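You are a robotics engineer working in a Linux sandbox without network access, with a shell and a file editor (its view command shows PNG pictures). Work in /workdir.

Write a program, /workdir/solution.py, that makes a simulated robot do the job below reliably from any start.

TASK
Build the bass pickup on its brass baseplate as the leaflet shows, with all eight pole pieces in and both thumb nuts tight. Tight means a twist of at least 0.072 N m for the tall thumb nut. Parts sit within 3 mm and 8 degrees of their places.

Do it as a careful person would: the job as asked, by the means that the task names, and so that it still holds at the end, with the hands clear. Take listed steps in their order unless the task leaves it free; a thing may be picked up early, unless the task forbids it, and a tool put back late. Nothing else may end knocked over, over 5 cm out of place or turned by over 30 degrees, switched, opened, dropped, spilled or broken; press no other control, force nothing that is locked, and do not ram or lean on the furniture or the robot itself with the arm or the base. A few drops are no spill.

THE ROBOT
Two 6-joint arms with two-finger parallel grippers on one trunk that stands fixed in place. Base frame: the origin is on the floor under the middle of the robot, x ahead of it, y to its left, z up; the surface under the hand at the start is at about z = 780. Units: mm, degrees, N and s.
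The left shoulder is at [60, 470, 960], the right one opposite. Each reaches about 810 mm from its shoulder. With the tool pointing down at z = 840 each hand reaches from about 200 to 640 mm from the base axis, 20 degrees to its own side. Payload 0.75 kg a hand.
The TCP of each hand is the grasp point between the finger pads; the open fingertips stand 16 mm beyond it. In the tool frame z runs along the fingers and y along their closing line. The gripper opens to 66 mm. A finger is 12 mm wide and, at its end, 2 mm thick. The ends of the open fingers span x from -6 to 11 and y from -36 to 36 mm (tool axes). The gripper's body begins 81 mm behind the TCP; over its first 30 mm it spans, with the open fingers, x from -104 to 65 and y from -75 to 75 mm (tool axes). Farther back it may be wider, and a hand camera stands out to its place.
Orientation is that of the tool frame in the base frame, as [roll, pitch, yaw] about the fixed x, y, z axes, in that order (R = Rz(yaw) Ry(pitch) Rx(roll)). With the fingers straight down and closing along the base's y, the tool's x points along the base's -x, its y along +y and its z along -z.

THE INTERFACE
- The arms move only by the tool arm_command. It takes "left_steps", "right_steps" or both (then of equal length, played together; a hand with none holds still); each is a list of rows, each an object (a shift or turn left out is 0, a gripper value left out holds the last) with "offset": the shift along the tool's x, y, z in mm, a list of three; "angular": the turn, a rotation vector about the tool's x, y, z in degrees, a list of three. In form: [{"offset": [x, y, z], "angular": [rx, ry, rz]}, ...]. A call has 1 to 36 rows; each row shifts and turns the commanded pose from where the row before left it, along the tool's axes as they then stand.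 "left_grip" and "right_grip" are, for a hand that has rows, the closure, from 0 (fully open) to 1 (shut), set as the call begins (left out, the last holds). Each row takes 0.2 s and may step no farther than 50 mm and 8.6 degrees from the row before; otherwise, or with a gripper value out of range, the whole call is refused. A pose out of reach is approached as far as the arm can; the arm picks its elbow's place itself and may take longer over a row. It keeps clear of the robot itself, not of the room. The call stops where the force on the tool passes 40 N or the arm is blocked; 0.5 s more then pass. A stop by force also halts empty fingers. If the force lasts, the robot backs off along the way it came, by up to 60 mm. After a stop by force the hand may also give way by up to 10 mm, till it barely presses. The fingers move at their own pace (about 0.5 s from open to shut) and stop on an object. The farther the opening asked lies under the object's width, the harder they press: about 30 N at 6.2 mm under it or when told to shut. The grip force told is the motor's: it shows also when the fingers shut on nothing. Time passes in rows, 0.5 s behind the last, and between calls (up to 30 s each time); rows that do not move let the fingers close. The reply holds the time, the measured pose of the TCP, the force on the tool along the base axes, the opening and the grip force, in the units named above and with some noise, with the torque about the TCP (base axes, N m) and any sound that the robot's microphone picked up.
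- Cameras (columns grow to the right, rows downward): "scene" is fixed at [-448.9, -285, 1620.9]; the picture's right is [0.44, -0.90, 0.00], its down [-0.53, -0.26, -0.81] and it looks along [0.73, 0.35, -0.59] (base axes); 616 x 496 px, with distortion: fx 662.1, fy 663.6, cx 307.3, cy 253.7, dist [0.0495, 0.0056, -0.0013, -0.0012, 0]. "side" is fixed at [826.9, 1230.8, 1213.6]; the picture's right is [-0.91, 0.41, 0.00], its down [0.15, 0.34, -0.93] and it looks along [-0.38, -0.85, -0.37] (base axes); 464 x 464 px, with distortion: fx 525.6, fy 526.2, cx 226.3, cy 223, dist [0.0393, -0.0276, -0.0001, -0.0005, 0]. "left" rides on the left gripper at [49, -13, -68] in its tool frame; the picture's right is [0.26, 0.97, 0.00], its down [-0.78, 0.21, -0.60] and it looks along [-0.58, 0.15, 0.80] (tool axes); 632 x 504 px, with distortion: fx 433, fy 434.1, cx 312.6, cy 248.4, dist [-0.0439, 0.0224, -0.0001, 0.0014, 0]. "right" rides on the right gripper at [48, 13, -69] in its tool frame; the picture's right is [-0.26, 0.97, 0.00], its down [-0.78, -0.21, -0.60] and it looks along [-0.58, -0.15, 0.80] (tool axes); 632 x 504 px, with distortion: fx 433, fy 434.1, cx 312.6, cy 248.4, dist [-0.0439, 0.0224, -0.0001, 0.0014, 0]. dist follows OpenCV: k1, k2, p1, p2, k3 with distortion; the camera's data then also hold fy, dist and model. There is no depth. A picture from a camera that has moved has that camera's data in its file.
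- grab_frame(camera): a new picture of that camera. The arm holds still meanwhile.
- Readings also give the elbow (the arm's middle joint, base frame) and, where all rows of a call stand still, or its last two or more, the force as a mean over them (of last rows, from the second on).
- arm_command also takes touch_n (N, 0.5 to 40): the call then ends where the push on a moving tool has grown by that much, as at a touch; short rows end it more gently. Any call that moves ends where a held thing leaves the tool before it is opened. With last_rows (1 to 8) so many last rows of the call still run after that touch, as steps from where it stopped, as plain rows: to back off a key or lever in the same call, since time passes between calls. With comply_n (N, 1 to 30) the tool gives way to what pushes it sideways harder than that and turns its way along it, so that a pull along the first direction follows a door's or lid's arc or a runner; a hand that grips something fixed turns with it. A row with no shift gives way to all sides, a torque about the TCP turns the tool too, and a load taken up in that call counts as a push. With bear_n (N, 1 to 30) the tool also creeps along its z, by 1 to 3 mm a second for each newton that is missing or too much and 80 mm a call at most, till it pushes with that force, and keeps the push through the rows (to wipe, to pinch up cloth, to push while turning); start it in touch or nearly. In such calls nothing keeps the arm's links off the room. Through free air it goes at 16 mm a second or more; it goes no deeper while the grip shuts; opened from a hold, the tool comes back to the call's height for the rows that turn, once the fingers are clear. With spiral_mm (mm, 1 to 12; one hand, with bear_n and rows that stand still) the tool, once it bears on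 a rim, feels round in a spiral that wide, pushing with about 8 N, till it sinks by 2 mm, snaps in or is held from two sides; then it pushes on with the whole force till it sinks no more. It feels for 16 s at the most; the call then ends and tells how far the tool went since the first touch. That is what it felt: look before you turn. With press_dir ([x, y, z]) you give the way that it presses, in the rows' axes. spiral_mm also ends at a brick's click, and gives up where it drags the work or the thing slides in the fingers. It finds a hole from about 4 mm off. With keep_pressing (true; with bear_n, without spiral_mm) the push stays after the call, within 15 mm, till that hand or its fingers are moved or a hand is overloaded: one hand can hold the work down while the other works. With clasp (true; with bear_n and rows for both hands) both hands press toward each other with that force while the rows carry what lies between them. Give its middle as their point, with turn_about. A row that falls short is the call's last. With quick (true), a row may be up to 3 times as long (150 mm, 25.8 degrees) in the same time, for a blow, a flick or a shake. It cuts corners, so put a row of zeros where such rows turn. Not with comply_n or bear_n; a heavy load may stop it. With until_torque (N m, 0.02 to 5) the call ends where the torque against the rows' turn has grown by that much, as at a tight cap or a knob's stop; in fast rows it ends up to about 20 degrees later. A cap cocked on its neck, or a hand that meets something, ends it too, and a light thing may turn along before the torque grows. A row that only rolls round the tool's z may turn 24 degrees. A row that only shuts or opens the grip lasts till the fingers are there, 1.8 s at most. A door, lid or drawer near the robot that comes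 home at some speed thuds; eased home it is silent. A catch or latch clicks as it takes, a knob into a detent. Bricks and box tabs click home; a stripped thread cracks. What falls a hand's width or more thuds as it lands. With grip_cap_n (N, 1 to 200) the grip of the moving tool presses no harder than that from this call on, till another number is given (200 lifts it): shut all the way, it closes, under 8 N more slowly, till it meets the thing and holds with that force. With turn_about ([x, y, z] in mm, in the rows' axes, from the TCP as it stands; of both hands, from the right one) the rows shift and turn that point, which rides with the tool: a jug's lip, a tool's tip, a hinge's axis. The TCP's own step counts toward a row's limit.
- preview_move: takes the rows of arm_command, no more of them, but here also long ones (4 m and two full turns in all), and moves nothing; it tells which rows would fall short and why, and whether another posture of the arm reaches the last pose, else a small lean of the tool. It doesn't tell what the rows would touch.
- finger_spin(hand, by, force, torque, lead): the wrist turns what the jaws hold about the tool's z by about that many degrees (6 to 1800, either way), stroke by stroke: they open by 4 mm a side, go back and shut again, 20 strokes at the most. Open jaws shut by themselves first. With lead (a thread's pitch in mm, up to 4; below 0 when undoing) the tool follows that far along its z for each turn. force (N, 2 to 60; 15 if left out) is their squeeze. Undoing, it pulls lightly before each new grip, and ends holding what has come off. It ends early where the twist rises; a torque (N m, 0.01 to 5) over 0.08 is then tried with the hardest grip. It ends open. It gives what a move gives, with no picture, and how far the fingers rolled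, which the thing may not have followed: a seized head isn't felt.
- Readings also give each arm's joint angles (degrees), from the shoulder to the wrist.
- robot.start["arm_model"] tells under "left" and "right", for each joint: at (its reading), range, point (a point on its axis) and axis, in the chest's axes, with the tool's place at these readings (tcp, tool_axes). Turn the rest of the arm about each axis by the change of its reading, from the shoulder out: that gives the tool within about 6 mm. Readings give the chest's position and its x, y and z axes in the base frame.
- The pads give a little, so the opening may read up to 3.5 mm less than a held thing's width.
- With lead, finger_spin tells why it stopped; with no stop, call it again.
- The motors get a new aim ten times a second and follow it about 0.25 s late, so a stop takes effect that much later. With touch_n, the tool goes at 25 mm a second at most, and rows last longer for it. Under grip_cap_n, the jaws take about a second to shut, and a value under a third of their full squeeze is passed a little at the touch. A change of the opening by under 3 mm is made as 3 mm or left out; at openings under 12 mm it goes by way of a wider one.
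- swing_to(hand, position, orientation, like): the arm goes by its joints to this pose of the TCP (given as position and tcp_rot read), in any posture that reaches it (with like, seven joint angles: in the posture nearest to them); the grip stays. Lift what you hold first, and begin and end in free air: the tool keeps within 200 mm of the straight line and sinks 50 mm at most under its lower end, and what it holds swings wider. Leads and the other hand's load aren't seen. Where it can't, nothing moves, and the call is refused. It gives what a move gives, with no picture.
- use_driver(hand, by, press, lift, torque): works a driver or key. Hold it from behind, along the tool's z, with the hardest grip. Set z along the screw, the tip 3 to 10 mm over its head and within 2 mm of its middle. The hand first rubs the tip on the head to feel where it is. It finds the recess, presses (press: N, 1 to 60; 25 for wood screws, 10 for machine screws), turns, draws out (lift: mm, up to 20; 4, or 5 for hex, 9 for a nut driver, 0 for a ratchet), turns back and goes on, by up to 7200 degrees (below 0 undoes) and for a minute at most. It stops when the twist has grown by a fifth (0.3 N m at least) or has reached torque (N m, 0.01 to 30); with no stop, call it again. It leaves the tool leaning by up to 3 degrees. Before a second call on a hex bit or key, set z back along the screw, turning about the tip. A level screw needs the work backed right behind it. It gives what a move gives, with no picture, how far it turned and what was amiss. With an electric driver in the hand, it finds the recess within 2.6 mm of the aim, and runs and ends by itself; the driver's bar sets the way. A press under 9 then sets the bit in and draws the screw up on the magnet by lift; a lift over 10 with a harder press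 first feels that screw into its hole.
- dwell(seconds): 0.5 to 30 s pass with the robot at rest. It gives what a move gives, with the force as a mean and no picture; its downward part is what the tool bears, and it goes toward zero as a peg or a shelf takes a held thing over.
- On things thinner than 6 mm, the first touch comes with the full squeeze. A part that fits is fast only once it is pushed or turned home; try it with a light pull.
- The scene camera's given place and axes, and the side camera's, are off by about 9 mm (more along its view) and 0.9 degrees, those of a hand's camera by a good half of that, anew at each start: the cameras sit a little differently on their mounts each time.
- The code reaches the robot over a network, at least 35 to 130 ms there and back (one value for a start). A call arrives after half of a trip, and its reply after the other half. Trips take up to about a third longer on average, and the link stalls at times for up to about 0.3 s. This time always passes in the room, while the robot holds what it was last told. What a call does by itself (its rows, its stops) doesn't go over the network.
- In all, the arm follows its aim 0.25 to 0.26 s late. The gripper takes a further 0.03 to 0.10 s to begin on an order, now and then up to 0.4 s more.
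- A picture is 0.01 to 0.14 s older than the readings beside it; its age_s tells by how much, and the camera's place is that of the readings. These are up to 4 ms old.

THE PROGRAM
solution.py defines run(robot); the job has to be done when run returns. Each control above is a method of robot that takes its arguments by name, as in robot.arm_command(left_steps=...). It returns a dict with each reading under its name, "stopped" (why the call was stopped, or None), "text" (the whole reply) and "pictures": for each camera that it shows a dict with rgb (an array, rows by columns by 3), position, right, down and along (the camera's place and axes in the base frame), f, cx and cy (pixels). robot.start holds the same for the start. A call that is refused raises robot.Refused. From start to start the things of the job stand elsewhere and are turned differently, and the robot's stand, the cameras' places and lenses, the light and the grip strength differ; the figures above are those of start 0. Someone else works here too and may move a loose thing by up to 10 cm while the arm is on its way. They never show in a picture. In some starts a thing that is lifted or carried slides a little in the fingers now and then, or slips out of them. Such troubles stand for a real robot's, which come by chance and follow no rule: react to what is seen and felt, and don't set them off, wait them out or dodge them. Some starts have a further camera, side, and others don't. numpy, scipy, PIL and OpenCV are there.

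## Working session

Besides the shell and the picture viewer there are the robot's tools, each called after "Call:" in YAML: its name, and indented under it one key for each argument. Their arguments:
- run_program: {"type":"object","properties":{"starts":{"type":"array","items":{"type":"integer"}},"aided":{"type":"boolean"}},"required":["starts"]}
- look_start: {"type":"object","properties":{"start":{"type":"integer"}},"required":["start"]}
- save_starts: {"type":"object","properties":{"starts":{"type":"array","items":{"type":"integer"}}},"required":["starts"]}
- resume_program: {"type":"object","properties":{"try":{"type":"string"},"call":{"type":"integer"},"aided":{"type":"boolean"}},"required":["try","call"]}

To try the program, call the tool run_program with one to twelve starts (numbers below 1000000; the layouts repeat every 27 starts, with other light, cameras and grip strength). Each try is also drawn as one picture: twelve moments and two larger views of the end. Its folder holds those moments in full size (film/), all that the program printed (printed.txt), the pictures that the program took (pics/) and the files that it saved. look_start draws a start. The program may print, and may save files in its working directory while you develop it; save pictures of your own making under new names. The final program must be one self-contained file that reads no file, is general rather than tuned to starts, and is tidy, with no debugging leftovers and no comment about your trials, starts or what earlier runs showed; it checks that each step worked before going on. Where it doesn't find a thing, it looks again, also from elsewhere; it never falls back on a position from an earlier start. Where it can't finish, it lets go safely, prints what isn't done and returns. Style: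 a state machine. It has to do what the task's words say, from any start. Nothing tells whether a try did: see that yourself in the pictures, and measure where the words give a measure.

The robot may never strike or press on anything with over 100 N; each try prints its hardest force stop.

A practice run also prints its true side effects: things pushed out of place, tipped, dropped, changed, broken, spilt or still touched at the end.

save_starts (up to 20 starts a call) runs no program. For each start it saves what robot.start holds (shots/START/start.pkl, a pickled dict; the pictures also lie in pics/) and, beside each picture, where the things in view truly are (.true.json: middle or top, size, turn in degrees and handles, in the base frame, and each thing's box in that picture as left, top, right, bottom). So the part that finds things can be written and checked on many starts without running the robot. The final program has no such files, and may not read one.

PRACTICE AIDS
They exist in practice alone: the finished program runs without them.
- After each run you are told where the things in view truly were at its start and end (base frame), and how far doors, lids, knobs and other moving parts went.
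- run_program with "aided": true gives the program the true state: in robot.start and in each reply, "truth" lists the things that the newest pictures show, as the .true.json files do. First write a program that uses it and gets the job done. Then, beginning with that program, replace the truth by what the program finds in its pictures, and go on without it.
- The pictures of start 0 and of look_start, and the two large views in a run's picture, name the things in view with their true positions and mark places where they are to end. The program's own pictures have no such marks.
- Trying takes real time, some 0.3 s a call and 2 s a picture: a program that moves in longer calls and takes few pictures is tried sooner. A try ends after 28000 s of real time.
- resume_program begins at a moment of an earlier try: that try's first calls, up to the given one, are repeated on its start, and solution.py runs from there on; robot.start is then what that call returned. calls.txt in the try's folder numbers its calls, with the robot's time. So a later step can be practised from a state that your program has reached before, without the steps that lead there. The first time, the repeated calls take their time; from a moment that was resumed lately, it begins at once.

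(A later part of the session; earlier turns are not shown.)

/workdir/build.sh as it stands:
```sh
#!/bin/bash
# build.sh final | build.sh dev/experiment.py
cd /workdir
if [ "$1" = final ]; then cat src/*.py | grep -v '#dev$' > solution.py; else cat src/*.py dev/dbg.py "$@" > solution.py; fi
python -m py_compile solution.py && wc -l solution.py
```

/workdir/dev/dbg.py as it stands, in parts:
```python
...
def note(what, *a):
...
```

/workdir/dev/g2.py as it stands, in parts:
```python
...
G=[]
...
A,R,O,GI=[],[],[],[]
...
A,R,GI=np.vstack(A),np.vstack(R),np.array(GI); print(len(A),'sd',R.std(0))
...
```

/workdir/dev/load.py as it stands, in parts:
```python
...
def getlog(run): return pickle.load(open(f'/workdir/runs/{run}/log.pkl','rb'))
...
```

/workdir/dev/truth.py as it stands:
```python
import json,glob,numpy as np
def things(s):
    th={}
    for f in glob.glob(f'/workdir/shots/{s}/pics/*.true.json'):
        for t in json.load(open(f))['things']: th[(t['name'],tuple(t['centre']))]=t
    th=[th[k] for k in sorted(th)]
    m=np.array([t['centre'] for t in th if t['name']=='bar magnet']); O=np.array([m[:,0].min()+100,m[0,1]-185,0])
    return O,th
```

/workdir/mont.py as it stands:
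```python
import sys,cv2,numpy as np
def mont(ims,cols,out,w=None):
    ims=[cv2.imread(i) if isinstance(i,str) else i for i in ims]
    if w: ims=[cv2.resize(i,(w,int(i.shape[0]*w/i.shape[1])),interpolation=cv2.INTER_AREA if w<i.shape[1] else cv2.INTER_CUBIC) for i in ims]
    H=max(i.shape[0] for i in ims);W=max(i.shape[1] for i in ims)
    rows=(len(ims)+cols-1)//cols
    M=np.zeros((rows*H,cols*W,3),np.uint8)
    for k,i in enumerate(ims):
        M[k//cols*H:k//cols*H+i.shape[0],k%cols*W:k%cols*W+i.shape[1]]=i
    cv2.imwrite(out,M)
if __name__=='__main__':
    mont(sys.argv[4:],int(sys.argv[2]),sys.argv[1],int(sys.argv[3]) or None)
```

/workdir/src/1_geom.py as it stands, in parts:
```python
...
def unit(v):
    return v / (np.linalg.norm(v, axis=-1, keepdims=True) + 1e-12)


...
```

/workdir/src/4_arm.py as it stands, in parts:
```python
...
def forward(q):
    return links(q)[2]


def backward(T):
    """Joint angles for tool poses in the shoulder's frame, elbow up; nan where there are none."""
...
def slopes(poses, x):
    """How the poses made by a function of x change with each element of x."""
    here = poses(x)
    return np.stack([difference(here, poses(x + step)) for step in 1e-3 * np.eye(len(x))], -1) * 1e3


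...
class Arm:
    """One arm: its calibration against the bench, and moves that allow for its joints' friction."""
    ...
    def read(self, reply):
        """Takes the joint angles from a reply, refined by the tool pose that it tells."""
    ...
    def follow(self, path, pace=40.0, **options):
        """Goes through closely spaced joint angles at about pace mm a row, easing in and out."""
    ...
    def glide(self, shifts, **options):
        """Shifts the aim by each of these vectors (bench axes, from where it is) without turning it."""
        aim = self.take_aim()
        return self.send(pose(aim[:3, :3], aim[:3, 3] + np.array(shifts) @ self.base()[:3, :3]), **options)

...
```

```bash
cd /workdir; cat >> dev/g2.py <<'EOF'
P=A+R[:,:3]
pairs=[(i,j) for i in range(len(A)) for j in range(i) if GI[i]==GI[j]]; I,J=np.array(pairs).T
for k in range(3):
    d=P[I,k]-P[J,k]
    print(k,np.histogram(np.abs(d),np.arange(0,4.01,0.2))[0])
for g in G[2:30:3]:
    a=np.array([e[3][:3,3] for e in g]); q=np.array([e[4] for e in g]); c=backward(np.array([e[3] for e in g])); p=forward(q)[:,:3,3]
    print(g[0][2],q[0].round(0))
    for k in range(len(g)): print('  ',a[k]-a[0],p[k]-p[0],' dcmd',c[k]-c[0],' dq',q[k]-q[0])
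EOF
python dev/g2.py | tail -n +7
```

```text
0 [31 33 46 25 20 24 21 13 13  7 11  4  6  5  1  1  2  2  0  0]
1 [34 24 39 34 20 17 23 15  9 14 10 10  2  4  6  2  1  0  1  0]
2 [20 28 19 17 24 30 18 16 24 12 13  7  7  5  1  2  7  4  2  1]
left [-48.  32.  88.  -0.  63.  39.]
   [0. 0. 0.] [0. 0. 0.]  dcmd [0. 0. 0. 0. 0. 0.]  dq [0. 0. 0. 0. 0. 0.]
   [ 0.01  1.   -1.25] [-0.5   1.65 -1.14]  dcmd [ 0.08 -0.    0.28  0.   -0.28  0.08]  dq [ 0.08 -0.1   0.44  0.02 -0.26  0.09]
   [ 0.56  0.34 -1.37] [-0.4   1.32 -2.53]  dcmd [ 0.08  0.15  0.03  0.   -0.18  0.08]  dq [ 0.06  0.18  0.24  0.02 -0.18  0.02]
   [ 1.03 -0.04 -0.1 ] [ 0.55  0.18 -2.16]  dcmd [ 0.09  0.13 -0.21  0.    0.08  0.09]  dq [ 0.06  0.37 -0.19  0.02  0.02  0.02]
   [0.54 0.71 0.8 ] [ 0.88  0.33 -0.02]  dcmd [ 0.11 -0.1   0.01  0.    0.09  0.1 ]  dq [ 0.1   0.06 -0.11  0.03  0.05  0.09]
left [-30.  22. 108.  17.  43. -72.]
   [0. 0. 0.] [0. 0. 0.]  dcmd [0. 0. 0. 0. 0. 0.]  dq [0. 0. 0. 0. 0. 0.]
   [-1.29  2.45 -1.59] [ 0.41  1.28 -0.22]  dcmd [ 0.21 -0.15  0.66  0.12 -0.53  0.02]  dq [ 0.2  -0.15  0.34  0.1  -0.52 -0.05]
   [-3.01  3.73 -2.96] [-0.74  2.22 -1.07]  dcmd [ 0.25 -0.3   1.24  0.26 -0.96 -0.14]  dq [ 0.24 -0.26  0.74  0.17 -0.81 -0.04]
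   [-3.57  4.1  -3.46] [-0.89  4.3  -1.89]  dcmd [ 0.25 -0.33  1.43  0.3  -1.1  -0.19]  dq [ 0.49 -0.29  0.99  0.17 -0.99  0.06]
   [-3.93  2.38 -3.13] [-3.09  2.   -1.77]  dcmd [ 0.01 -0.29  1.28  0.31 -0.95 -0.41]  dq [ 0.03 -0.32  1.    0.2  -0.67 -0.32]
left [-19.  16. 118.  13.  35. -48.]
   [0. 0. 0.] [0. 0. 0.]  dcmd [0. 0. 0. 0. 0. 0.]  dq [0. 0. 0. 0. 0. 0.]
   [-1.03  0.79 -0.2 ] [ 1.74 -0.15  3.92]  dcmd [ 0.07 -0.15  0.29  0.02 -0.15  0.02]  dq [ 0.07 -0.54 -0.02 -0.   -0.11  0.18]
   [-3.94  1.8  -4.35] [-0.66  0.43 -1.83]  dcmd [ 0.07 -0.04  1.2   0.37 -1.14 -0.4 ]  dq [ 0.03 -0.08  0.73  0.42 -1.21 -0.49]
   [-4.4   2.42 -2.71] [-1.05  1.    1.37]  dcmd [ 0.14 -0.35  1.27  0.26 -0.92 -0.21]  dq [ 0.1  -0.62  0.77  0.22 -0.8  -0.19]
   [-4.5   2.39 -4.29] [-1.76  1.13 -1.95]  dcmd [ 0.13 -0.15  1.36  0.37 -1.2  -0.34]  dq [ 0.07 -0.27  1.09  0.51 -1.44 -0.42]
left [-45.  45.  63.  -3.  72.   5.]
   [0. 0. 0.] [0. 0. 0.]  dcmd [0. 0. 0. 0. 0. 0.]  dq [0. 0. 0. 0. 0. 0.]
   [ 1.73  1.55 -1.07] [ 1.73  0.57 -1.55]  dcmd [ 0.25  0.11  0.01 -0.   -0.1   0.25]  dq [ 0.17  0.37 -0.4   0.01  0.12  0.23]
   [ 1.75  2.48 -0.6 ] [ 1.64  1.84 -3.55]  dcmd [ 0.32 -0.07  0.26 -0.01 -0.17  0.33]  dq [ 0.26  0.38 -0.   -0.01 -0.18  0.39]
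   [1.89 2.13 1.86] [ 1.12  1.16 -0.53]  dcmd [ 0.3  -0.17 -0.06  0.    0.24  0.29]  dq [ 0.18  0.33 -0.52  0.    0.58  0.28]
   [2.55 2.39 1.3 ] [2.56 1.06 0.47]  dcmd [ 0.37 -0.06 -0.15  0.    0.23  0.36]  dq [ 0.27  0.34 -0.73  0.01  0.57  0.32]
left [-48.  20. 108.  -3.  52.   2.]
   [0. 0. 0.] [0. 0. 0.]  dcmd [0. 0. 0. 0. 0. 0.]  dq [0. 0. 0. 0. 0. 0.]
   [ 1.11  1.08 -0.46] [0.71 1.28 0.29]  dcmd [ 0.22  0.04  0.04 -0.01 -0.07  0.23]  dq [ 0.2  -0.1   0.11  0.    0.01  0.2 ]
   [ 1.51  0.85 -1.21] [ 0.5   1.74 -1.08]  dcmd [ 0.24  0.2  -0.04 -0.01 -0.15  0.26]  dq [ 0.22  0.05  0.18  0.01 -0.1   0.21]
   [ 2.15  0.14 -0.61] [ 0.8  0.4 -0.4]  dcmd [ 0.24  0.27 -0.3   0.    0.05  0.24]  dq [ 0.13  0.06 -0.01 -0.01 -0.08  0.17]
   [ 2.47  0.82 -0.67] [ 1.81  2.38 -1.15]  dcmd [ 0.34  0.23 -0.23 -0.    0.01  0.35]  dq [ 0.43  0.06  0.18 -0.01 -0.21  0.48]
left [-51.  58.  40.  -2.  85.  40.]
   [0. 0. 0.] [0. 0. 0.]  dcmd [0. 0. 0. 0. 0. 0.]  dq [0. 0. 0. 0. 0. 0.]
   [ 1.36 -0.72  5.95] [ 1.87 -1.13  9.45]  dcmd [ 0.06  0.33 -1.79  0.01  1.46  0.01]  dq [ 0.07 -0.07 -1.7   0.01  1.48  0.01]
   [ 0.71 -0.13  2.51] [0.37 0.45 2.58]  dcmd [ 0.05  0.11 -0.7   0.    0.59  0.03]  dq [ 0.05 -0.03 -0.44  0.01  0.58 -0.09]
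   [ 1.71 -1.31  5.87] [ 1.67 -2.15 10.66]  dcmd [ 0.05  0.62 -2.34  0.01  1.72 -0.01]  dq [-0.01 -0.07 -1.93  0.02  1.55 -0.08]
left [-46.  53.  49.  -9.  74.  46.]
   [0. 0. 0.] [0. 0. 0.]  dcmd [0. 0. 0. 0. 0. 0.]  dq [0. 0. 0. 0. 0. 0.]
   [ 0.29 -0.12  0.73] [ 1.48 -1.32  4.07]  dcmd [ 0.01  0.05 -0.24  0.01  0.19 -0.02]  dq [ 0.01 -0.02 -0.73  0.03  0.38 -0.05]
   [-1.04  1.21 -2.54] [ 0.16 -0.59 -0.47]  dcmd [ 0.01 -0.34  1.15 -0.04 -0.8   0.15]  dq [-0.04 -0.05  0.21  0.01 -0.4   0.09]
left [-50.  53.  48.  -3.  78.  41.]
   [0. 0. 0.] [0. 0. 0.]  dcmd [0. 0. 0. 0. 0. 0.]  dq [0. 0. 0. 0. 0. 0.]
   [-0.91  0.3   1.19] [-2.83  0.72 -1.37]  dcmd [-0.05 -0.32  0.38  0.   -0.07 -0.05]  dq [-0.17 -0.18  0.61 -0.02 -0.01  0.08]
   [ 1.08 -0.27  3.68] [-0.27  0.14  3.13]  dcmd [ 0.07  0.09 -0.89  0.01  0.8   0.03]  dq [-0.01 -0.21 -0.21  0.01  0.47  0.03]
left [-55.  51.  52.  -3.  76.  -4.]
   [0. 0. 0.] [0. 0. 0.]  dcmd [0. 0. 0. 0. 0. 0.]  dq [0. 0. 0. 0. 0. 0.]
   [-0.4   0.81 -0.49] [-1.28  2.6  -5.94]  dcmd [ 0.01 -0.23  0.53 -0.   -0.3   0.03]  dq [ 0.05  0.08  1.01 -0.02 -0.58  0.09]
   [ 0.62 -1.16  4.86] [ 0.59 -0.72  4.28]  dcmd [-0.02  0.11 -1.15  0.01  1.04 -0.08]  dq [ 0.01  0.11 -1.05 -0.    1.04 -0.02]
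   [-0.41  0.37  0.08] [-0.73  1.51 -3.35]  dcmd [-0.01 -0.16  0.29 -0.   -0.13 -0.  ]  dq [ 0.03  0.17  0.33 -0.01 -0.06  0.02]
   [ 0.01 -0.47  2.87] [-0.71  1.15 -1.13]  dcmd [-0.03 -0.05 -0.46  0.01  0.51 -0.06]  dq [ 0.01  0.14 -0.06 -0.01  0.38 -0.  ]
left [-50.  39.  76.  -3.  67.  35.]
   [0. 0. 0.] [0. 0. 0.]  dcmd [0. 0. 0. 0. 0. 0.]  dq [0. 0. 0. 0. 0. 0.]
   [ 0.02  1.44 -1.4 ] [ 0.13  2.21 -1.95]  dcmd [ 0.11 -0.08  0.45 -0.01 -0.36  0.13]  dq [ 0.16 -0.04  0.48  0.02 -0.3   0.18]
   [-0.09  0.62 -0.83] [-0.02  1.16 -1.71]  dcmd [ 0.04 -0.03  0.23 -0.   -0.2   0.05]  dq [ 0.07  0.03  0.31  0.03 -0.27  0.08]
```

```bash
cd /workdir; cat > dev/x4.py <<'EOF'
def experiment(robot):
    arm = Arm(robot, "left", np.zeros(3))
    q0 = np.array([-48., 25, 85, 0, 70, 40])
    arm.follow(np.linspace(arm.q, arm.q - [0, 12, 0, 0, 0, 0], 5)); arm.follow(np.linspace(arm.q, q0 - [0, 16, 0, 0, 0, 0], 20)); arm.follow(np.linspace(arm.q, q0 - [0, 4, 0, 0, 0, 0], 5))
    aside = 6 * unit(np.array([1., 0.9, 0]))
    fast = np.array([20 * Z, 20 * Z + aside, 11 * Z, 5 * Z, 1.5 * Z, 0 * Z])
    slow = np.array([12 * Z, 12 * Z + aside, 12 * Z + aside / 2, 12 * Z] + [h * Z for h in (10, 8, 6.5, 5, 4, 3, 2, 1, 0.5, 0)])
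    def go(tag, rows):
        arm.glide(rows); note("keep", "x", tag, arm.aim, arm.q, arm.reply["left_position"], arm.reply["left_tcp_rot"], arm.reply["time_s"])
    for k in range(8): go("same", fast)
    for k in range(6): go("slow", slow)
    for name, e in zip("xyz", (X, Y, Z)):
        for k in range(16): go(name, fast + 0.3 * e)
    print(arm.reply["text"][:1500])
EOF
./build.sh dev/x4.py
```

```text
1639 solution.py
```

Call:
run_program:
  starts: [19]
  aided: true

```text
start 19: the program ran to its end; ended at 131 s after 66 calls; force stops 0; side effects: none; picture: runs/010_start19/film.png
truly, at the start (base frame, mm): bar magnet middle [280.0, 215.0, 801.0], turned -90.0 degrees; pickup coil middle [380.0, 215.0, 798.0], turned -90.0 degrees; bar magnet middle [325.0, 215.0, 801.0], turned -90.0 degrees; pickup coil middle [474.0, 226.0, 797.0], turned 122.0 degrees; pole piece middle [372.0, -190.0, 802.0], turned -22.0 degrees; pole piece middle [240.0, -236.0, 785.0], turned 90.0 degrees; pole piece middle [450.0, -260.0, 785.0], turned -173.0 degrees; pole piece middle [282.0, 91.0, 802.0], turned 175.0 degrees; pole piece middle [245.0, -18.0, 790.0], turned 49.0 degrees; pole piece middle [482.0, -10.0, 785.0], turned 94.0 degrees; pole piece middle [448.0, -35.0, 802.0], turned -102.0 degrees; pole piece middle [334.0, 86.0, 802.0], turned -122.0 degrees; pickup cover middle [455.0, -150.0, 804.0], turned 57.0 degrees; tall thumb nut middle [255.0, 81.0, 800.0], turned 21.0 degrees; tall thumb nut middle [223.0, -149.0, 788.0], turned 154.0 degrees; pickup baseplate middle [380.0, 30.0, 800.0], turned -90.0 degrees
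truly, at the end (base frame, mm): bar magnet middle [280.0, 215.0, 801.0], turned -90.0 degrees; pickup coil middle [380.0, 215.0, 798.0], turned -90.0 degrees; bar magnet middle [325.0, 215.0, 801.0], turned -90.0 degrees; pickup coil middle [474.0, 226.0, 797.0], turned 122.0 degrees; pole piece middle [372.0, -190.0, 802.0], turned -22.0 degrees; pole piece middle [240.0, -236.0, 785.0], turned 90.0 degrees; pole piece middle [450.0, -260.0, 785.0], turned -173.0 degrees; pole piece middle [282.0, 91.0, 802.0], turned 175.0 degrees; pole piece middle [245.0, -18.0, 790.0], turned 49.0 degrees; pole piece middle [482.0, -10.0, 785.0], turned 94.0 degrees; pole piece middle [448.0, -35.0, 802.0], turned -102.0 degrees; pole piece middle [334.0, 86.0, 802.0], turned -122.0 degrees; pickup cover middle [455.0, -150.0, 804.0], turned 57.0 degrees; tall thumb nut middle [255.0, 81.0, 800.0], turned 21.0 degrees; tall thumb nut middle [223.0, -149.0, 788.0], turned 154.0 degrees; pickup baseplate middle [380.0, 30.0, 800.0], turned -90.0 degrees
time_s: 131.2
left_position: [376.8, 127.4, 936.6]
left_tcp_rot: [177.5, 3.2, 91.9]
left_wrist_force: [4.0, -3.8, 2.1]
left_wrist_torque: [0.19, 0.18, -0.02]
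left_finger_gap: 65.9
left_grip_force: 0.0
left_joint angles: [47.2, 21.3, 0.0, 84.7, 0.2, 70.1, -40.9]
left_elbow: [172.1, 350.0, 1218.0]
right_position: [336.1, -106.3, 1026.2]
right_tcp_rot: [-179.2, -0.5, -179.8]
right_wrist_force: [0.7, 0.1, 0.5]
right_wrist_torque: [0.01, 0.03, -0.04]
right_finger_gap: 65.9
right_grip_force: 0.0
right_joint angles: [52.8, 20.3, 0.0, 68.7, 0.0, 92.0, 52.6]
right_elbow: [156.9, -342.8, 1221.0]
left joints allow a turn about the tool's z of: [130.0, -210.0]
chest position: [0.1, -0.0, 959.8]
chest axes: [[1.0, 0.0, 0.0], [0.0, 1.0, 0.0], [0.0, 0.0, 1.0]]
calls 66 t 131 cpu 1 wall 183
```

```bash
cd /workdir; cat > dev/g3.py <<'EOF'
exec(open('dev/load.py').read())
run=sys.argv[1]; a0=None
for e in getlog(run):
    if e[0]=='x':
        _,c,tag,aim,q,pos,rot,t=e
        if a0 is None: a0,p0=aim[:3,3],np.array(pos); print(a0+[60,470,960],p0)
        print(c,tag,'aim',aim[:3,3]-a0,'pos',np.array(pos)-p0,'rot',np.array(rot),'q-c',q-backward(aim))
EOF
python dev/g3.py 010_start19
```

```text
[372.46 119.89 943.44] [373.1 122.  940.5]
5 same aim [0. 0. 0.] pos [0. 0. 0.] rot [177.2   3.4  91.7] q-c [ 0.22  0.38 -0.06  0.04  0.41  0.45]
6 same aim [0. 0. 0.] pos [-0.1  0.   0. ] rot [177.2   3.4  91.7] q-c [ 0.21  0.4  -0.08  0.04  0.42  0.45]
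7 same aim [0. 0. 0.] pos [-0.4 -0.1 -0.3] rot [177.3   3.4  91.7] q-c [ 0.18  0.42 -0.06  0.01  0.43  0.39]
8 same aim [0. 0. 0.] pos [ 0.  -0.7 -0.1] rot [177.3   3.4  91.7] q-c [ 0.17  0.52 -0.25  0.01  0.47  0.38]
9 same aim [0. 0. 0.] pos [-0.2 -0.3 -1. ] rot [177.3   3.4  91.7] q-c [ 0.18  0.52 -0.09  0.01  0.39  0.39]
10 same aim [0. 0. 0.] pos [-0.5 -0.4 -1.2] rot [177.3   3.3  91.7] q-c [ 0.13  0.54 -0.08  0.04  0.41  0.36]
11 same aim [0. 0. 0.] pos [-0.5  0.  -2.1] rot [177.4   3.3  91.7] q-c [ 0.19  0.53  0.12 -0.    0.23  0.45]
12 same aim [0. 0. 0.] pos [-0.4 -0.2 -1.7] rot [177.3   3.3  91.7] q-c [0.17 0.54 0.02 0.04 0.31 0.38]
13 slow aim [0. 0. 0.] pos [-0.6 -0.5 -1.4] rot [177.4   3.3  91.7] q-c [ 0.13  0.56 -0.08  0.01  0.42  0.36]
14 slow aim [0. 0. 0.] pos [-0.6 -1.  -1. ] rot [177.3   3.4  91.7] q-c [ 0.1   0.56 -0.16  0.    0.4   0.35]
15 slow aim [0. 0. 0.] pos [-1.2  0.4 -2.7] rot [177.5   3.2  91.8] q-c [0.15 0.55 0.22 0.   0.27 0.33]
16 slow aim [0. 0. 0.] pos [-0.8 -0.1 -2.3] rot [177.5   3.2  91.7] q-c [ 0.16  0.61  0.03 -0.    0.36  0.38]
17 slow aim [0. 0. 0.] pos [-0.9 -0.6 -2.3] rot [177.4   3.3  91.7] q-c [0.1  0.61 0.04 0.   0.25 0.35]
18 slow aim [0. 0. 0.] pos [-0.8 -0.2 -2.1] rot [177.5   3.3  91.7] q-c [ 0.14  0.6  -0.   -0.01  0.4   0.37]
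19 x aim [0.3 0.  0. ] pos [-0.7 -0.6 -2.3] rot [177.4   3.3  91.7] q-c [0.09 0.58 0.09 0.01 0.22 0.33]
20 x aim [0.6 0.  0. ] pos [-0.1  0.4 -2.7] rot [177.4   3.3  91.7] q-c [0.2  0.53 0.23 0.   0.17 0.42]
21 x aim [0.9 0.  0. ] pos [ 0.   0.9 -2.4] rot [177.5   3.2  91.8] q-c [ 0.23  0.47  0.28 -0.01  0.28  0.43]
22 x aim [1.2 0.  0. ] pos [ 0.   0.4 -2.4] rot [177.4   3.3  91.7] q-c [ 0.16  0.43  0.34 -0.    0.14  0.43]
23 x aim [1.5 0.  0. ] pos [ 0.1  0.4 -2.6] rot [177.4   3.3  91.7] q-c [0.14 0.41 0.42 0.   0.05 0.4 ]
24 x aim [1.8 0.  0. ] pos [ 1.4 -0.1 -1.2] rot [177.3   3.5  91.7] q-c [ 0.19  0.42  0.11 -0.01  0.19  0.41]
25 x aim [2.1 0.  0. ] pos [ 1.5  0.6 -2.1] rot [177.3   3.4  91.8] q-c [0.23 0.38 0.35 0.01 0.06 0.42]
26 x aim [2.4 0.  0. ] pos [ 1.6  0.1 -1. ] rot [177.3   3.4  91.7] q-c [ 0.18  0.35  0.19 -0.03  0.24  0.43]
27 x aim [2.7 0.  0. ] pos [ 1.7 -0.3 -1.4] rot [177.3   3.4  91.7] q-c [ 0.13  0.4   0.19 -0.04  0.16  0.39]
28 x aim [3. 0. 0.] pos [ 1.6  0.5 -2.2] rot [177.4   3.3  91.8] q-c [ 0.18  0.39  0.34 -0.05  0.2   0.36]
29 x aim [3.3 0.  0. ] pos [ 1.9  0.5 -2. ] rot [177.4   3.4  91.8] q-c [ 0.18  0.34  0.38 -0.07  0.16  0.34]
30 x aim [3.6 0.  0. ] pos [ 2.9  0.7 -1.6] rot [177.3   3.4  91.8] q-c [ 0.24  0.31  0.37 -0.04  0.08  0.41]
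31 x aim [3.9 0.  0. ] pos [ 3.3  0.4 -1.5] rot [177.3   3.4  91.8] q-c [ 0.22  0.35  0.28 -0.03  0.13  0.38]
32 x aim [4.2 0.  0. ] pos [ 3.4  0.5 -1.7] rot [177.3   3.4  91.8] q-c [ 0.21  0.32  0.38 -0.02  0.05  0.36]
33 x aim [4.5 0.  0. ] pos [ 3.7  1.1 -2.9] rot [177.3   3.4  91.9] q-c [ 0.25  0.27  0.68 -0.01 -0.21  0.31]
34 x aim [4.8 0.  0. ] pos [ 4.5  0.6 -2.2] rot [177.2   3.5  91.9] q-c [ 0.26  0.37  0.4  -0.01 -0.1   0.3 ]
35 y aim [4.8 0.3 0. ] pos [ 3.6  0.6 -3.5] rot [177.3   3.4  91.9] q-c [ 0.15  0.45  0.51 -0.01 -0.13  0.18]
36 y aim [4.8 0.6 0. ] pos [ 3.6  0.8 -3.8] rot [177.3   3.4  91.9] q-c [ 0.14  0.5   0.49 -0.01 -0.17  0.22]
37 y aim [4.8 0.9 0. ] pos [ 3.8  2.  -4.5] rot [177.4   3.3  91.9] q-c [ 0.25  0.49  0.67 -0.03 -0.24  0.31]
38 y aim [4.8 1.2 0. ] pos [ 3.9  1.8 -4. ] rot [177.4   3.3  91.9] q-c [ 0.19  0.54  0.49  0.   -0.12  0.21]
39 y aim [4.8 1.5 0. ] pos [ 4.2  2.1 -4.4] rot [177.4   3.3  91.9] q-c [ 0.23  0.58  0.51 -0.01 -0.19  0.27]
40 y aim [4.8 1.8 0. ] pos [ 4.3  1.9 -4. ] rot [177.4   3.4  91.9] q-c [ 0.21  0.62  0.38 -0.04 -0.15  0.25]
41 y aim [4.8 2.1 0. ] pos [ 3.9  2.6 -5.4] rot [177.4   3.3  91.9] q-c [ 0.19  0.68  0.54 -0.   -0.25  0.22]
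42 y aim [4.8 2.4 0. ] pos [ 3.5  3.3 -6.5] rot [177.5   3.2  91.9] q-c [ 0.18  0.69  0.71  0.   -0.32  0.21]
43 y aim [4.8 2.7 0. ] pos [ 3.7  3.4 -6.9] rot [177.4   3.3  91.9] q-c [ 0.2   0.72  0.76 -0.01 -0.5   0.26]
44 y aim [4.8 3.  0. ] pos [ 4.5  3.3 -5.9] rot [177.4   3.3  91.9] q-c [ 0.22  0.75  0.53  0.01 -0.37  0.25]
45 y aim [4.8 3.3 0. ] pos [ 3.7  3.9 -7.3] rot [177.5   3.2  91.9] q-c [ 0.18  0.81  0.68 -0.   -0.38  0.22]
46 y aim [4.8 3.6 0. ] pos [ 3.8  3.7 -7.2] rot [177.5   3.2  91.9] q-c [ 0.15  0.85  0.62 -0.   -0.42  0.19]
47 y aim [4.8 3.9 0. ] pos [ 4.2  3.9 -7.1] rot [177.5   3.2  91.9] q-c [ 0.19  0.87  0.58 -0.01 -0.43  0.25]
48 y aim [4.8 4.2 0. ] pos [ 4.2  4.1 -7. ] rot [177.5   3.2  91.9] q-c [ 0.18  0.89  0.53 -0.01 -0.39  0.23]
49 y aim [4.8 4.5 0. ] pos [ 4.   4.4 -7.5] rot [177.5   3.2  91.9] q-c [ 0.16  0.93  0.55 -0.   -0.4   0.21]
50 y aim [4.8 4.8 0. ] pos [ 4.3  5.4 -8.1] rot [177.5   3.1  91.9] q-c [ 0.23  0.96  0.62  0.03 -0.44  0.28]
51 z aim [4.8 4.8 0.3] pos [ 4.1  6.  -8.9] rot [177.6   3.1  91.9] q-c [ 0.26  0.93  0.87  0.01 -0.6   0.29]
52 z aim [4.8 4.8 0.6] pos [ 3.9  4.8 -7.4] rot [177.5   3.2  91.9] q-c [ 0.15  0.94  0.64  0.01 -0.52  0.19]
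53 z aim [4.8 4.8 0.9] pos [ 3.7  4.6 -6.9] rot [177.5   3.2  91.9] q-c [ 0.12  0.92  0.63 -0.   -0.49  0.18]
54 z aim [4.8 4.8 1.2] pos [ 3.7  4.9 -7.1] rot [177.5   3.2  91.9] q-c [ 0.14  0.94  0.7   0.   -0.54  0.18]
55 z aim [4.8 4.8 1.5] pos [ 4.2  4.8 -6. ] rot [177.5   3.2  91.9] q-c [ 0.18  0.92  0.59 -0.   -0.48  0.26]
56 z aim [4.8 4.8 1.8] pos [ 3.9  5.3 -6.9] rot [177.5   3.1  91.9] q-c [ 0.2   0.93  0.77  0.01 -0.56  0.27]
57 z aim [4.8 4.8 2.1] pos [ 3.5  5.3 -7.3] rot [177.6   3.1  91.9] q-c [ 0.15  0.95  0.88  0.   -0.63  0.19]
58 z aim [4.8 4.8 2.4] pos [ 3.9  4.8 -6.2] rot [177.4   3.3  91.9] q-c [ 0.15  0.9   0.83  0.01 -0.76  0.18]
59 z aim [4.8 4.8 2.7] pos [ 4.1  5.1 -5.7] rot [177.5   3.2  91.9] q-c [ 0.18  0.92  0.75  0.02 -0.61  0.2 ]
60 z aim [4.8 4.8 3. ] pos [ 3.7  5.5 -6.3] rot [177.5   3.2  91.9] q-c [ 0.19  0.89  0.95  0.   -0.75  0.21]
61 z aim [4.8 4.8 3.3] pos [ 3.8  5.6 -5.9] rot [177.5   3.2  91.9] q-c [ 0.22  0.88  0.95 -0.01 -0.73  0.28]
62 z aim [4.8 4.8 3.6] pos [ 4.   5.4 -5.2] rot [177.5   3.2  91.9] q-c [ 0.22  0.88  0.89 -0.01 -0.73  0.28]
63 z aim [4.8 4.8 3.9] pos [ 3.9  5.5 -5.2] rot [177.5   3.2  91.9] q-c [ 0.22  0.89  0.91 -0.01 -0.72  0.28]
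64 z aim [4.8 4.8 4.2] pos [ 3.7  5.5 -4.9] rot [177.5   3.2  91.9] q-c [ 0.18  0.89  0.93  0.02 -0.69  0.2 ]
65 z aim [4.8 4.8 4.5] pos [ 3.8  5.3 -4.4] rot [177.5   3.2  91.9] q-c [ 0.17  0.9   0.88  0.01 -0.7   0.2 ]
66 z aim [4.8 4.8 4.8] pos [ 3.7  5.4 -3.9] rot [177.5   3.2  91.9] q-c [ 0.17  0.87  0.89  0.01 -0.67  0.2 ]
```

```bash
cd /workdir; cat > dev/x4.py <<'EOF'
def experiment(robot):
    arm = Arm(robot, "left", np.zeros(3))
    q0 = np.array([-48., 25, 85, 0, 70, 10])
    arm.follow(np.linspace(arm.q, arm.q - [0, 12, 0, 0, 0, 0], 5)); arm.follow(np.linspace(arm.q, q0 - [0, 16, 0, 0, 0, 0], 20)); arm.follow(np.linspace(arm.q, q0 - [0, 8, 0, 0, 0, 0], 5))
    def go(tag, rows):
        arm.glide(rows); r = arm.reply; note("keep", "x", tag, arm.aim, arm.q, r["left_position"], r["left_tcp_rot"], r["time_s"], r["left_wrist_force"], r["left_wrist_torque"])
    t = unit(np.array([1., 0.9, 0]))
    for name, e, n in (("t", t, 26), ("z", -Z, 26)):
        go("pre", np.outer([4, 8, 12, 14, 15], e))
        for k in range(n): go(name, [0.2 * e])
    for k in range(3): go("still", np.zeros((30, 3)))
    for k in range(6): go("loops", np.tile(np.array([20 * Z, 11.3 * Z, 4.9 * Z, 1.4 * Z, 0 * Z]), (7, 1)))
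    for k in range(4): go("fine", np.outer(np.arange(1, 31), -0.13 * Z))
    for k in range(4): go("finet", np.outer(np.arange(1, 31), 0.13 * t))
EOF
./build.sh dev/x4.py;  cat > dev/g3.py <<'EOF'
exec(open('dev/load.py').read())
run=sys.argv[1]; a0=None
for e in getlog(run):
    if e[0]=='x':
        _,c,tag,aim,q,pos,rot,t,F,M=e
        if a0 is None or tag=='pre': a0,p0=aim[:3,3],np.array(pos); print(a0+[60,470,960],p0)
        J=slopes(forward,q); tau=(J[:3].T@F/1000+J[3:].T@np.array(M)*np.pi/180)*180/np.pi
        print(c,tag,aim[:3,3]-a0,np.array(pos)-p0,'q-c',q-backward(aim),'tau',tau)
EOF
```

```text
1639 solution.py
```

Call:
run_program:
  starts: [19]
  aided: true

```text
start 19: the program ran to its end; ended at 172 s after 75 calls; force stops 0; side effects: none; picture: runs/011_start19/film.png
truly, at the start (base frame, mm): bar magnet middle [280.0, 215.0, 801.0], turned -90.0 degrees; pickup coil middle [380.0, 215.0, 798.0], turned -90.0 degrees; bar magnet middle [325.0, 215.0, 801.0], turned -90.0 degrees; pickup coil middle [474.0, 226.0, 797.0], turned 122.0 degrees; pole piece middle [372.0, -190.0, 802.0], turned -22.0 degrees; pole piece middle [240.0, -236.0, 785.0], turned 90.0 degrees; pole piece middle [450.0, -260.0, 785.0], turned -173.0 degrees; pole piece middle [282.0, 91.0, 802.0], turned 175.0 degrees; pole piece middle [245.0, -18.0, 790.0], turned 49.0 degrees; pole piece middle [482.0, -10.0, 785.0], turned 94.0 degrees; pole piece middle [448.0, -35.0, 802.0], turned -102.0 degrees; pole piece middle [334.0, 86.0, 802.0], turned -122.0 degrees; pickup cover middle [455.0, -150.0, 804.0], turned 57.0 degrees; tall thumb nut middle [255.0, 81.0, 800.0], turned 21.0 degrees; tall thumb nut middle [223.0, -149.0, 788.0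], turned 154.0 degrees; pickup baseplate middle [380.0, 30.0, 800.0], turned -90.0 degrees
truly, at the end (base frame, mm): bar magnet middle [280.0, 215.0, 801.0], turned -90.0 degrees; pickup coil middle [380.0, 215.0, 798.0], turned -90.0 degrees; bar magnet middle [325.0, 215.0, 801.0], turned -90.0 degrees; pickup coil middle [474.0, 226.0, 797.0], turned 122.0 degrees; pole piece middle [372.0, -190.0, 802.0], turned -22.0 degrees; pole piece middle [240.0, -236.0, 785.0], turned 90.0 degrees; pole piece middle [450.0, -260.0, 785.0], turned -173.0 degrees; pole piece middle [282.0, 91.0, 802.0], turned 175.0 degrees; pole piece middle [245.0, -18.0, 790.0], turned 49.0 degrees; pole piece middle [482.0, -10.0, 785.0], turned 94.0 degrees; pole piece middle [448.0, -35.0, 802.0], turned -102.0 degrees; pole piece middle [334.0, 86.0, 802.0], turned -122.0 degrees; pickup cover middle [455.0, -150.0, 804.0], turned 57.0 degrees; tall thumb nut middle [255.0, 81.0, 800.0], turned 21.0 degrees; tall thumb nut middle [223.0, -149.0, 788.0], turned 154.0 degrees; pickup baseplate middle [380.0, 30.0, 800.0], turned -90.0 degrees
calls 75 t 172 cpu 1 wall 258
```

```bash
cd /workdir; python dev/g3.py 011_start19
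```

```text
[383.39 130.17 976.17] [380.9 131.8 970.6]
5 pre [0. 0. 0.] [0. 0. 0.] q-c [-0.14  0.11  0.84  0.14 -0.24 -0.22] tau [-0.08 -0.74  0.    0.05  0.52  0.04]
6 t [0.15 0.13 0.  ] [ 0.   0.  -0.1] q-c [-0.17  0.11  0.84  0.14 -0.25 -0.25] tau [-0.14 -0.23  0.56  0.06  0.68  0.02]
7 t [0.3  0.27 0.  ] [ 0.   0.  -0.2] q-c [-0.2   0.15  0.83  0.15 -0.24 -0.27] tau [ 0.03 -0.61  0.4   0.1   0.73  0.01]
8 t [0.45 0.4  0.  ] [ 0.5  0.3 -0.2] q-c [-0.13  0.15  0.82  0.09 -0.25 -0.19] tau [-0.41  0.04  1.5  -0.07  1.1   0.03]
9 t [0.59 0.54 0.  ] [ 0.5  0.3 -0.2] q-c [-0.15  0.15  0.82  0.09 -0.25 -0.22] tau [-0.12 -0.37  0.8   0.02  0.83 -0.01]
10 t [0.74 0.67 0.  ] [ 1.   0.9 -0.2] q-c [-0.08  0.14  0.83  0.09 -0.25 -0.15] tau [-0.59 -0.01  1.4  -0.13  1.07  0.02]
11 t [0.89 0.8  0.  ] [ 1.1  0.9 -0.2] q-c [-0.1   0.15  0.82  0.1  -0.25 -0.17] tau [ 0.08 -0.08  1.41  0.12  1.07  0.  ]
12 t [1.04 0.94 0.  ] [ 1.1  0.8 -0.2] q-c [-0.13  0.15  0.82  0.1  -0.26 -0.2 ] tau [-0.03 -0.03  1.5   0.1   1.12  0.02]
13 t [1.19 1.07 0.  ] [ 1.2  0.8 -0.2] q-c [-0.15  0.18  0.77  0.11 -0.24 -0.23] tau [0.19 0.44 1.98 0.22 1.3  0.03]
14 t [1.34 1.2  0.  ] [ 1.3  0.8 -0.2] q-c [-0.17  0.18  0.77  0.11 -0.24 -0.25] tau [-0.02 -0.    1.32  0.13  0.98  0.05]
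15 t [1.49 1.34 0.  ] [ 1.6  1.1 -0.3] q-c [-0.13  0.19  0.77  0.1  -0.24 -0.19] tau [-0.33  0.43  1.66 -0.07  1.02 -0.01]
16 t [1.64 1.47 0.  ] [ 1.7  1.1 -0.3] q-c [-0.15  0.22  0.75  0.11 -0.24 -0.22] tau [-0.02  0.56  2.4   0.06  1.52 -0.01]
17 t [1.78 1.61 0.  ] [ 1.8  1.  -0.3] q-c [-0.18  0.22  0.74  0.11 -0.25 -0.24] tau [-0.13 -0.17  1.25  0.06  0.99  0.05]
18 t [1.93 1.74 0.  ] [ 1.8  1.  -0.3] q-c [-0.2   0.22  0.74  0.12 -0.25 -0.27] tau [-0.26 -0.34  1.41 -0.02  1.17  0.01]
19 t [2.08 1.87 0.  ] [ 2.4  1.3 -0.3] q-c [-0.14  0.24  0.72  0.11 -0.26 -0.2 ] tau [-0.    0.2   1.84  0.09  1.24  0.05]
20 t [2.23 2.01 0.  ] [ 2.5  1.2 -0.3] q-c [-0.17  0.27  0.67  0.11 -0.24 -0.23] tau [-0.25  0.6   2.32 -0.01  1.44 -0.01]
21 t [2.38 2.14 0.  ] [ 2.8  1.7 -0.5] q-c [-0.12  0.27  0.69  0.1  -0.24 -0.16] tau [-0.22 -0.15  1.56 -0.01  1.2   0.01]
22 t [2.53 2.27 0.  ] [ 2.9  1.7 -0.5] q-c [-0.14  0.27  0.69  0.11 -0.25 -0.19] tau [-0.05 -0.14  1.26  0.07  1.    0.01]
23 t [2.68 2.41 0.  ] [ 2.9  1.7 -0.6] q-c [-0.16  0.28  0.69  0.12 -0.25 -0.22] tau [0.42 0.06 1.08 0.28 0.78 0.05]
24 t [2.82 2.54 0.  ] [ 3.7  2.  -0.6] q-c [-0.09  0.33  0.64  0.11 -0.26 -0.14] tau [-0.14 -0.21  1.8   0.03  1.41  0.02]
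25 t [2.97 2.68 0.  ] [ 3.8  2.  -0.6] q-c [-0.11  0.33  0.64  0.12 -0.27 -0.17] tau [-0.28  0.2   1.85  0.02  1.24  0.05]
26 t [3.12 2.81 0.  ] [ 3.8  1.9 -0.6] q-c [-0.14  0.36  0.59  0.12 -0.25 -0.2 ] tau [-0.65 -0.05  1.72 -0.21  1.29  0.01]
27 t [3.27 2.94 0.  ] [ 3.9  1.9 -0.6] q-c [-0.16  0.36  0.59  0.13 -0.25 -0.22] tau [-0.29 -0.16  1.28 -0.05  0.98  0.03]
28 t [3.42 3.08 0.  ] [ 3.9  1.9 -0.6] q-c [-0.19  0.36  0.59  0.13 -0.25 -0.25] tau [-0.16  0.12  1.49 -0.01  1.01 -0.01]
29 t [3.57 3.21 0.  ] [ 4.   1.9 -0.6] q-c [-0.21  0.36  0.58  0.14 -0.26 -0.28] tau [-0.5   0.14  1.41 -0.13  0.99  0.01]
30 t [3.72 3.34 0.  ] [ 4.   1.8 -0.6] q-c [-0.23  0.36  0.58  0.13 -0.26 -0.34] tau [-0.51  0.09  1.21 -0.14  0.82  0.02]
31 t [3.87 3.48 0.  ] [ 5.2  2.7 -0.4] q-c [-0.06  0.36  0.56  0.08 -0.26 -0.12] tau [-0.42 -0.07  0.74 -0.1   0.59  0.01]
[387.26 133.65 961.17] [387.2 133.7 958.4]
32 pre [0. 0. 0.] [0. 0. 0.] q-c [-0.04  0.3   0.05  0.1  -0.05 -0.14] tau [ 0.17 -1.62 -1.23  0.12 -0.04 -0.02]
33 z [ 0.   0.  -0.2] [ 0.   0.1 -0.2] q-c [-0.04  0.31  0.03  0.11  0.01 -0.14] tau [-0.17 -1.29 -1.12  0.02 -0.07  0.02]
34 z [ 0.   0.  -0.4] [-0.1  0.1 -0.4] q-c [-0.04  0.32  0.02  0.11  0.03 -0.14] tau [-0.02 -1.54 -0.88  0.07  0.17  0.03]
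35 z [ 0.   0.  -0.6] [-0.3 -0.1 -0.7] q-c [-0.07  0.33  0.01  0.1   0.05 -0.15] tau [-0.37 -1.31 -0.74 -0.09  0.16  0.01]
36 z [ 0.   0.  -0.8] [-0.3 -0.1 -0.9] q-c [-0.05  0.34 -0.01  0.05  0.09 -0.18] tau [ 0.58 -1.43 -1.33  0.25 -0.2  -0.03]
37 z [ 0.  0. -1.] [-0.3 -0.1 -1.1] q-c [-0.05  0.34  0.01  0.05  0.04 -0.18] tau [-0.37 -1.61 -1.53 -0.08 -0.23  0.03]
38 z [ 0.   0.  -1.2] [-0.1 -0.1 -1.4] q-c [-0.04  0.36 -0.01  0.06  0.05 -0.18] tau [ 0.2  -1.21 -1.11  0.21 -0.11  0.05]
39 z [ 0.   0.  -1.4] [-0.1 -0.1 -1.6] q-c [-0.04  0.36 -0.    0.06  0.02 -0.18] tau [ 0.25 -1.27 -1.12  0.19 -0.1   0.  ]
40 z [ 0.   0.  -1.6] [-0.1  0.  -1.8] q-c [-0.03  0.36 -0.02  0.06  0.05 -0.17] tau [-0.24 -1.11 -0.73 -0.07  0.13  0.01]
41 z [ 0.   0.  -1.8] [-0.1  0.1 -1.9] q-c [-0.03  0.34  0.01  0.06  0.06 -0.17] tau [ 0.02 -1.66 -1.88  0.1  -0.49  0.04]
42 z [ 0.  0. -2.] [-0.1  0.2 -2.1] q-c [-0.02  0.34 -0.    0.07  0.09 -0.17] tau [ 0.09 -1.23 -0.93  0.08  0.05  0.01]
43 z [ 0.   0.  -2.2] [-0.1  0.2 -2.3] q-c [-0.02  0.33  0.01  0.07  0.06 -0.17] tau [-0.18 -1.24 -1.2  -0.04 -0.18 -0.  ]
44 z [ 0.   0.  -2.4] [-0.2 -0.1 -2.5] q-c [-0.05  0.35 -0.02  0.06  0.07 -0.18] tau [ 0.16 -1.17 -1.06  0.13 -0.12  0.02]
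45 z [ 0.   0.  -2.6] [-0.2 -0.1 -2.7] q-c [-0.05  0.33  0.03  0.06  0.02 -0.18] tau [-0.28 -1.39 -1.36 -0.05 -0.21  0.03]
46 z [ 0.   0.  -2.8] [-0.2  0.  -3. ] q-c [-0.04  0.34  0.02  0.06  0.04 -0.18] tau [ 0.02 -1.51 -1.2   0.06 -0.09 -0.  ]
47 z [ 0.  0. -3.] [-0.1  0.2 -3.8] q-c [-0.02  0.45 -0.02  0.07  0.09 -0.17] tau [-0.09 -1.   -0.2   0.01  0.44  0.01]
48 z [ 0.   0.  -3.2] [-0.1  0.2 -3.9] q-c [-0.03  0.45 -0.05  0.08  0.15 -0.17] tau [ 0.12 -0.67  0.03  0.1   0.46  0.01]
49 z [ 0.   0.  -3.4] [-0.1  0.2 -4.1] q-c [-0.03  0.46 -0.07  0.08  0.17 -0.17] tau [ 0.11 -0.84 -0.02  0.09  0.48  0.01]
50 z [ 0.   0.  -3.6] [-0.1  0.2 -4.2] q-c [-0.03  0.46 -0.09  0.08  0.2  -0.17] tau [ 0.18 -0.73  0.15  0.1   0.6   0.01]
51 z [ 0.   0.  -3.8] [-0.3  0.1 -4.4] q-c [-0.04  0.44 -0.06  0.08  0.2  -0.18] tau [-0.11 -1.01 -0.   -0.01  0.58  0.  ]
52 z [ 0.  0. -4.] [-0.3  0.  -4.5] q-c [-0.05  0.44 -0.09  0.07  0.23 -0.18] tau [-0.32 -0.71 -0.17 -0.08  0.34  0.02]
53 z [ 0.   0.  -4.2] [-0.2  0.  -4.7] q-c [-0.04  0.44 -0.08  0.08  0.19 -0.18] tau [ 0.09 -0.91 -0.23  0.09  0.41  0.04]
54 z [ 0.   0.  -4.4] [-0.3  0.  -4.8] q-c [-0.05  0.44 -0.1   0.07  0.23 -0.19] tau [-0.03 -0.64 -0.49  0.02  0.1   0.  ]
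55 z [ 0.   0.  -4.6] [-0.2  0.  -4.9] q-c [-0.04  0.44 -0.13  0.08  0.25 -0.18] tau [-0.23 -1.03 -0.38 -0.05  0.34 -0.  ]
56 z [ 0.   0.  -4.8] [ 0.2 -0.1 -5. ] q-c [-0.02  0.42 -0.11  0.07  0.1  -0.17] tau [ 0.3  -1.25 -0.71  0.18  0.16  0.04]
57 z [ 0.  0. -5.] [ 0.1 -0.1 -5.2] q-c [-0.03  0.45 -0.15  0.06  0.14 -0.18] tau [-0.18 -1.   -0.84 -0.02  0.01  0.02]
58 z [ 0.   0.  -5.2] [ 0.1  0.  -5.4] q-c [-0.02  0.44 -0.12  0.08  0.16 -0.18] tau [-0.35 -1.07 -0.81 -0.1   0.01  0.02]
59 still [ 0.   0.  -5.2] [-0.2  0.2 -7. ] q-c [-0.01  0.55  0.   -0.    0.07 -0.15] tau [ 0.3  -0.8  -0.17  0.13  0.35 -0.01]
60 still [ 0.   0.  -5.2] [-0.2  0.2 -7.7] q-c [-0.01  0.59  0.06  0.    0.04 -0.15] tau [ 0.17 -0.32  0.1   0.09  0.31  0.02]
61 still [ 0.   0.  -5.2] [-0.4  0.4 -8.5] q-c [-0.01  0.67  0.12  0.01 -0.01 -0.15] tau [ 0.13 -0.82 -0.01  0.06  0.42  0.02]
62 loops [ 0.   0.  -5.2] [ 1.  -0.7 -5.3] q-c [ 0.01  0.71 -0.58  0.    0.47 -0.15] tau [-0.39 -0.9  -0.73 -0.21  0.02 -0.01]
63 loops [ 0.   0.  -5.2] [ 1.4 -1.1 -5.7] q-c [ 0.01  0.89 -0.78  0.04  0.55 -0.2 ] tau [ 0.   -1.26 -1.07 -0.08 -0.09 -0.04]
64 loops [ 0.   0.  -5.2] [ 1.9 -2.  -5.5] q-c [-0.04  1.04 -1.06  0.08  0.65 -0.18] tau [-0.18 -1.41 -1.44 -0.13 -0.27 -0.02]
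65 loops [ 0.   0.  -5.2] [ 2.1 -2.3 -4.8] q-c [-0.04  1.08 -1.25  0.08  0.78 -0.18] tau [-0.24 -1.4  -1.61 -0.14 -0.42 -0.04]
66 loops [ 0.   0.  -5.2] [ 2.4 -2.6 -5.2] q-c [-0.04  1.17 -1.3   0.08  0.75 -0.29] tau [-0.31 -0.84 -0.94 -0.17 -0.14 -0.02]
67 loops [ 0.   0.  -5.2] [ 2.5 -3.2 -5.6] q-c [-0.07  1.28 -1.4   0.07  0.74 -0.3 ] tau [-0.08 -1.44 -1.32 -0.04 -0.18  0.02]
68 fine [ 0.   0.  -9.1] [ 2.8 -3.4 -8.2] q-c [-0.07  1.36 -1.77  0.09  1.13 -0.3 ] tau [-0.38 -1.06 -1.11 -0.19 -0.19  0.01]
69 fine [  0.   0. -13.] [  3.2  -4.  -11.2] q-c [-0.11  1.4  -2.03  0.11  1.31 -0.29] tau [-0.39 -0.92 -0.12 -0.15  0.42 -0.02]
70 fine [  0.    0.  -16.9] [  3.8  -4.6 -13.7] q-c [-0.11  1.43 -2.33  0.11  1.48 -0.29] tau [ 0.09 -0.99 -0.66 -0.02  0.12 -0.03]
71 fine [  0.    0.  -20.8] [  3.7  -4.8 -16.9] q-c [-0.13  1.39 -2.44  0.1   1.64 -0.3 ] tau [ 0.34 -0.94 -0.59  0.1   0.11 -0.01]
72 finet [  2.9    2.61 -20.8 ] [  4.4  -4.  -18.6] q-c [-0.52  1.56 -2.38  0.2   1.61 -0.64] tau [-0.12 -0.6   0.39 -0.01  0.58  0.  ]
73 finet [  5.8    5.22 -20.8 ] [  6.7  -2.  -19.5] q-c [-0.65  1.66 -2.36  0.27  1.58 -0.78] tau [-0.27  0.04  1.6  -0.04  1.13 -0.01]
74 finet [  8.7    7.83 -20.8 ] [  8.8  -0.3 -19.7] q-c [-0.82  1.72 -2.42  0.33  1.59 -0.95] tau [0.02 0.14 1.92 0.1  1.21 0.05]
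75 finet [ 11.6   10.44 -20.8 ] [ 11.7   1.1 -19.7] q-c [-0.97  1.78 -2.5   0.44  1.53 -1.17] tau [-0.41  0.24  1.65 -0.06  1.06  0.03]
```

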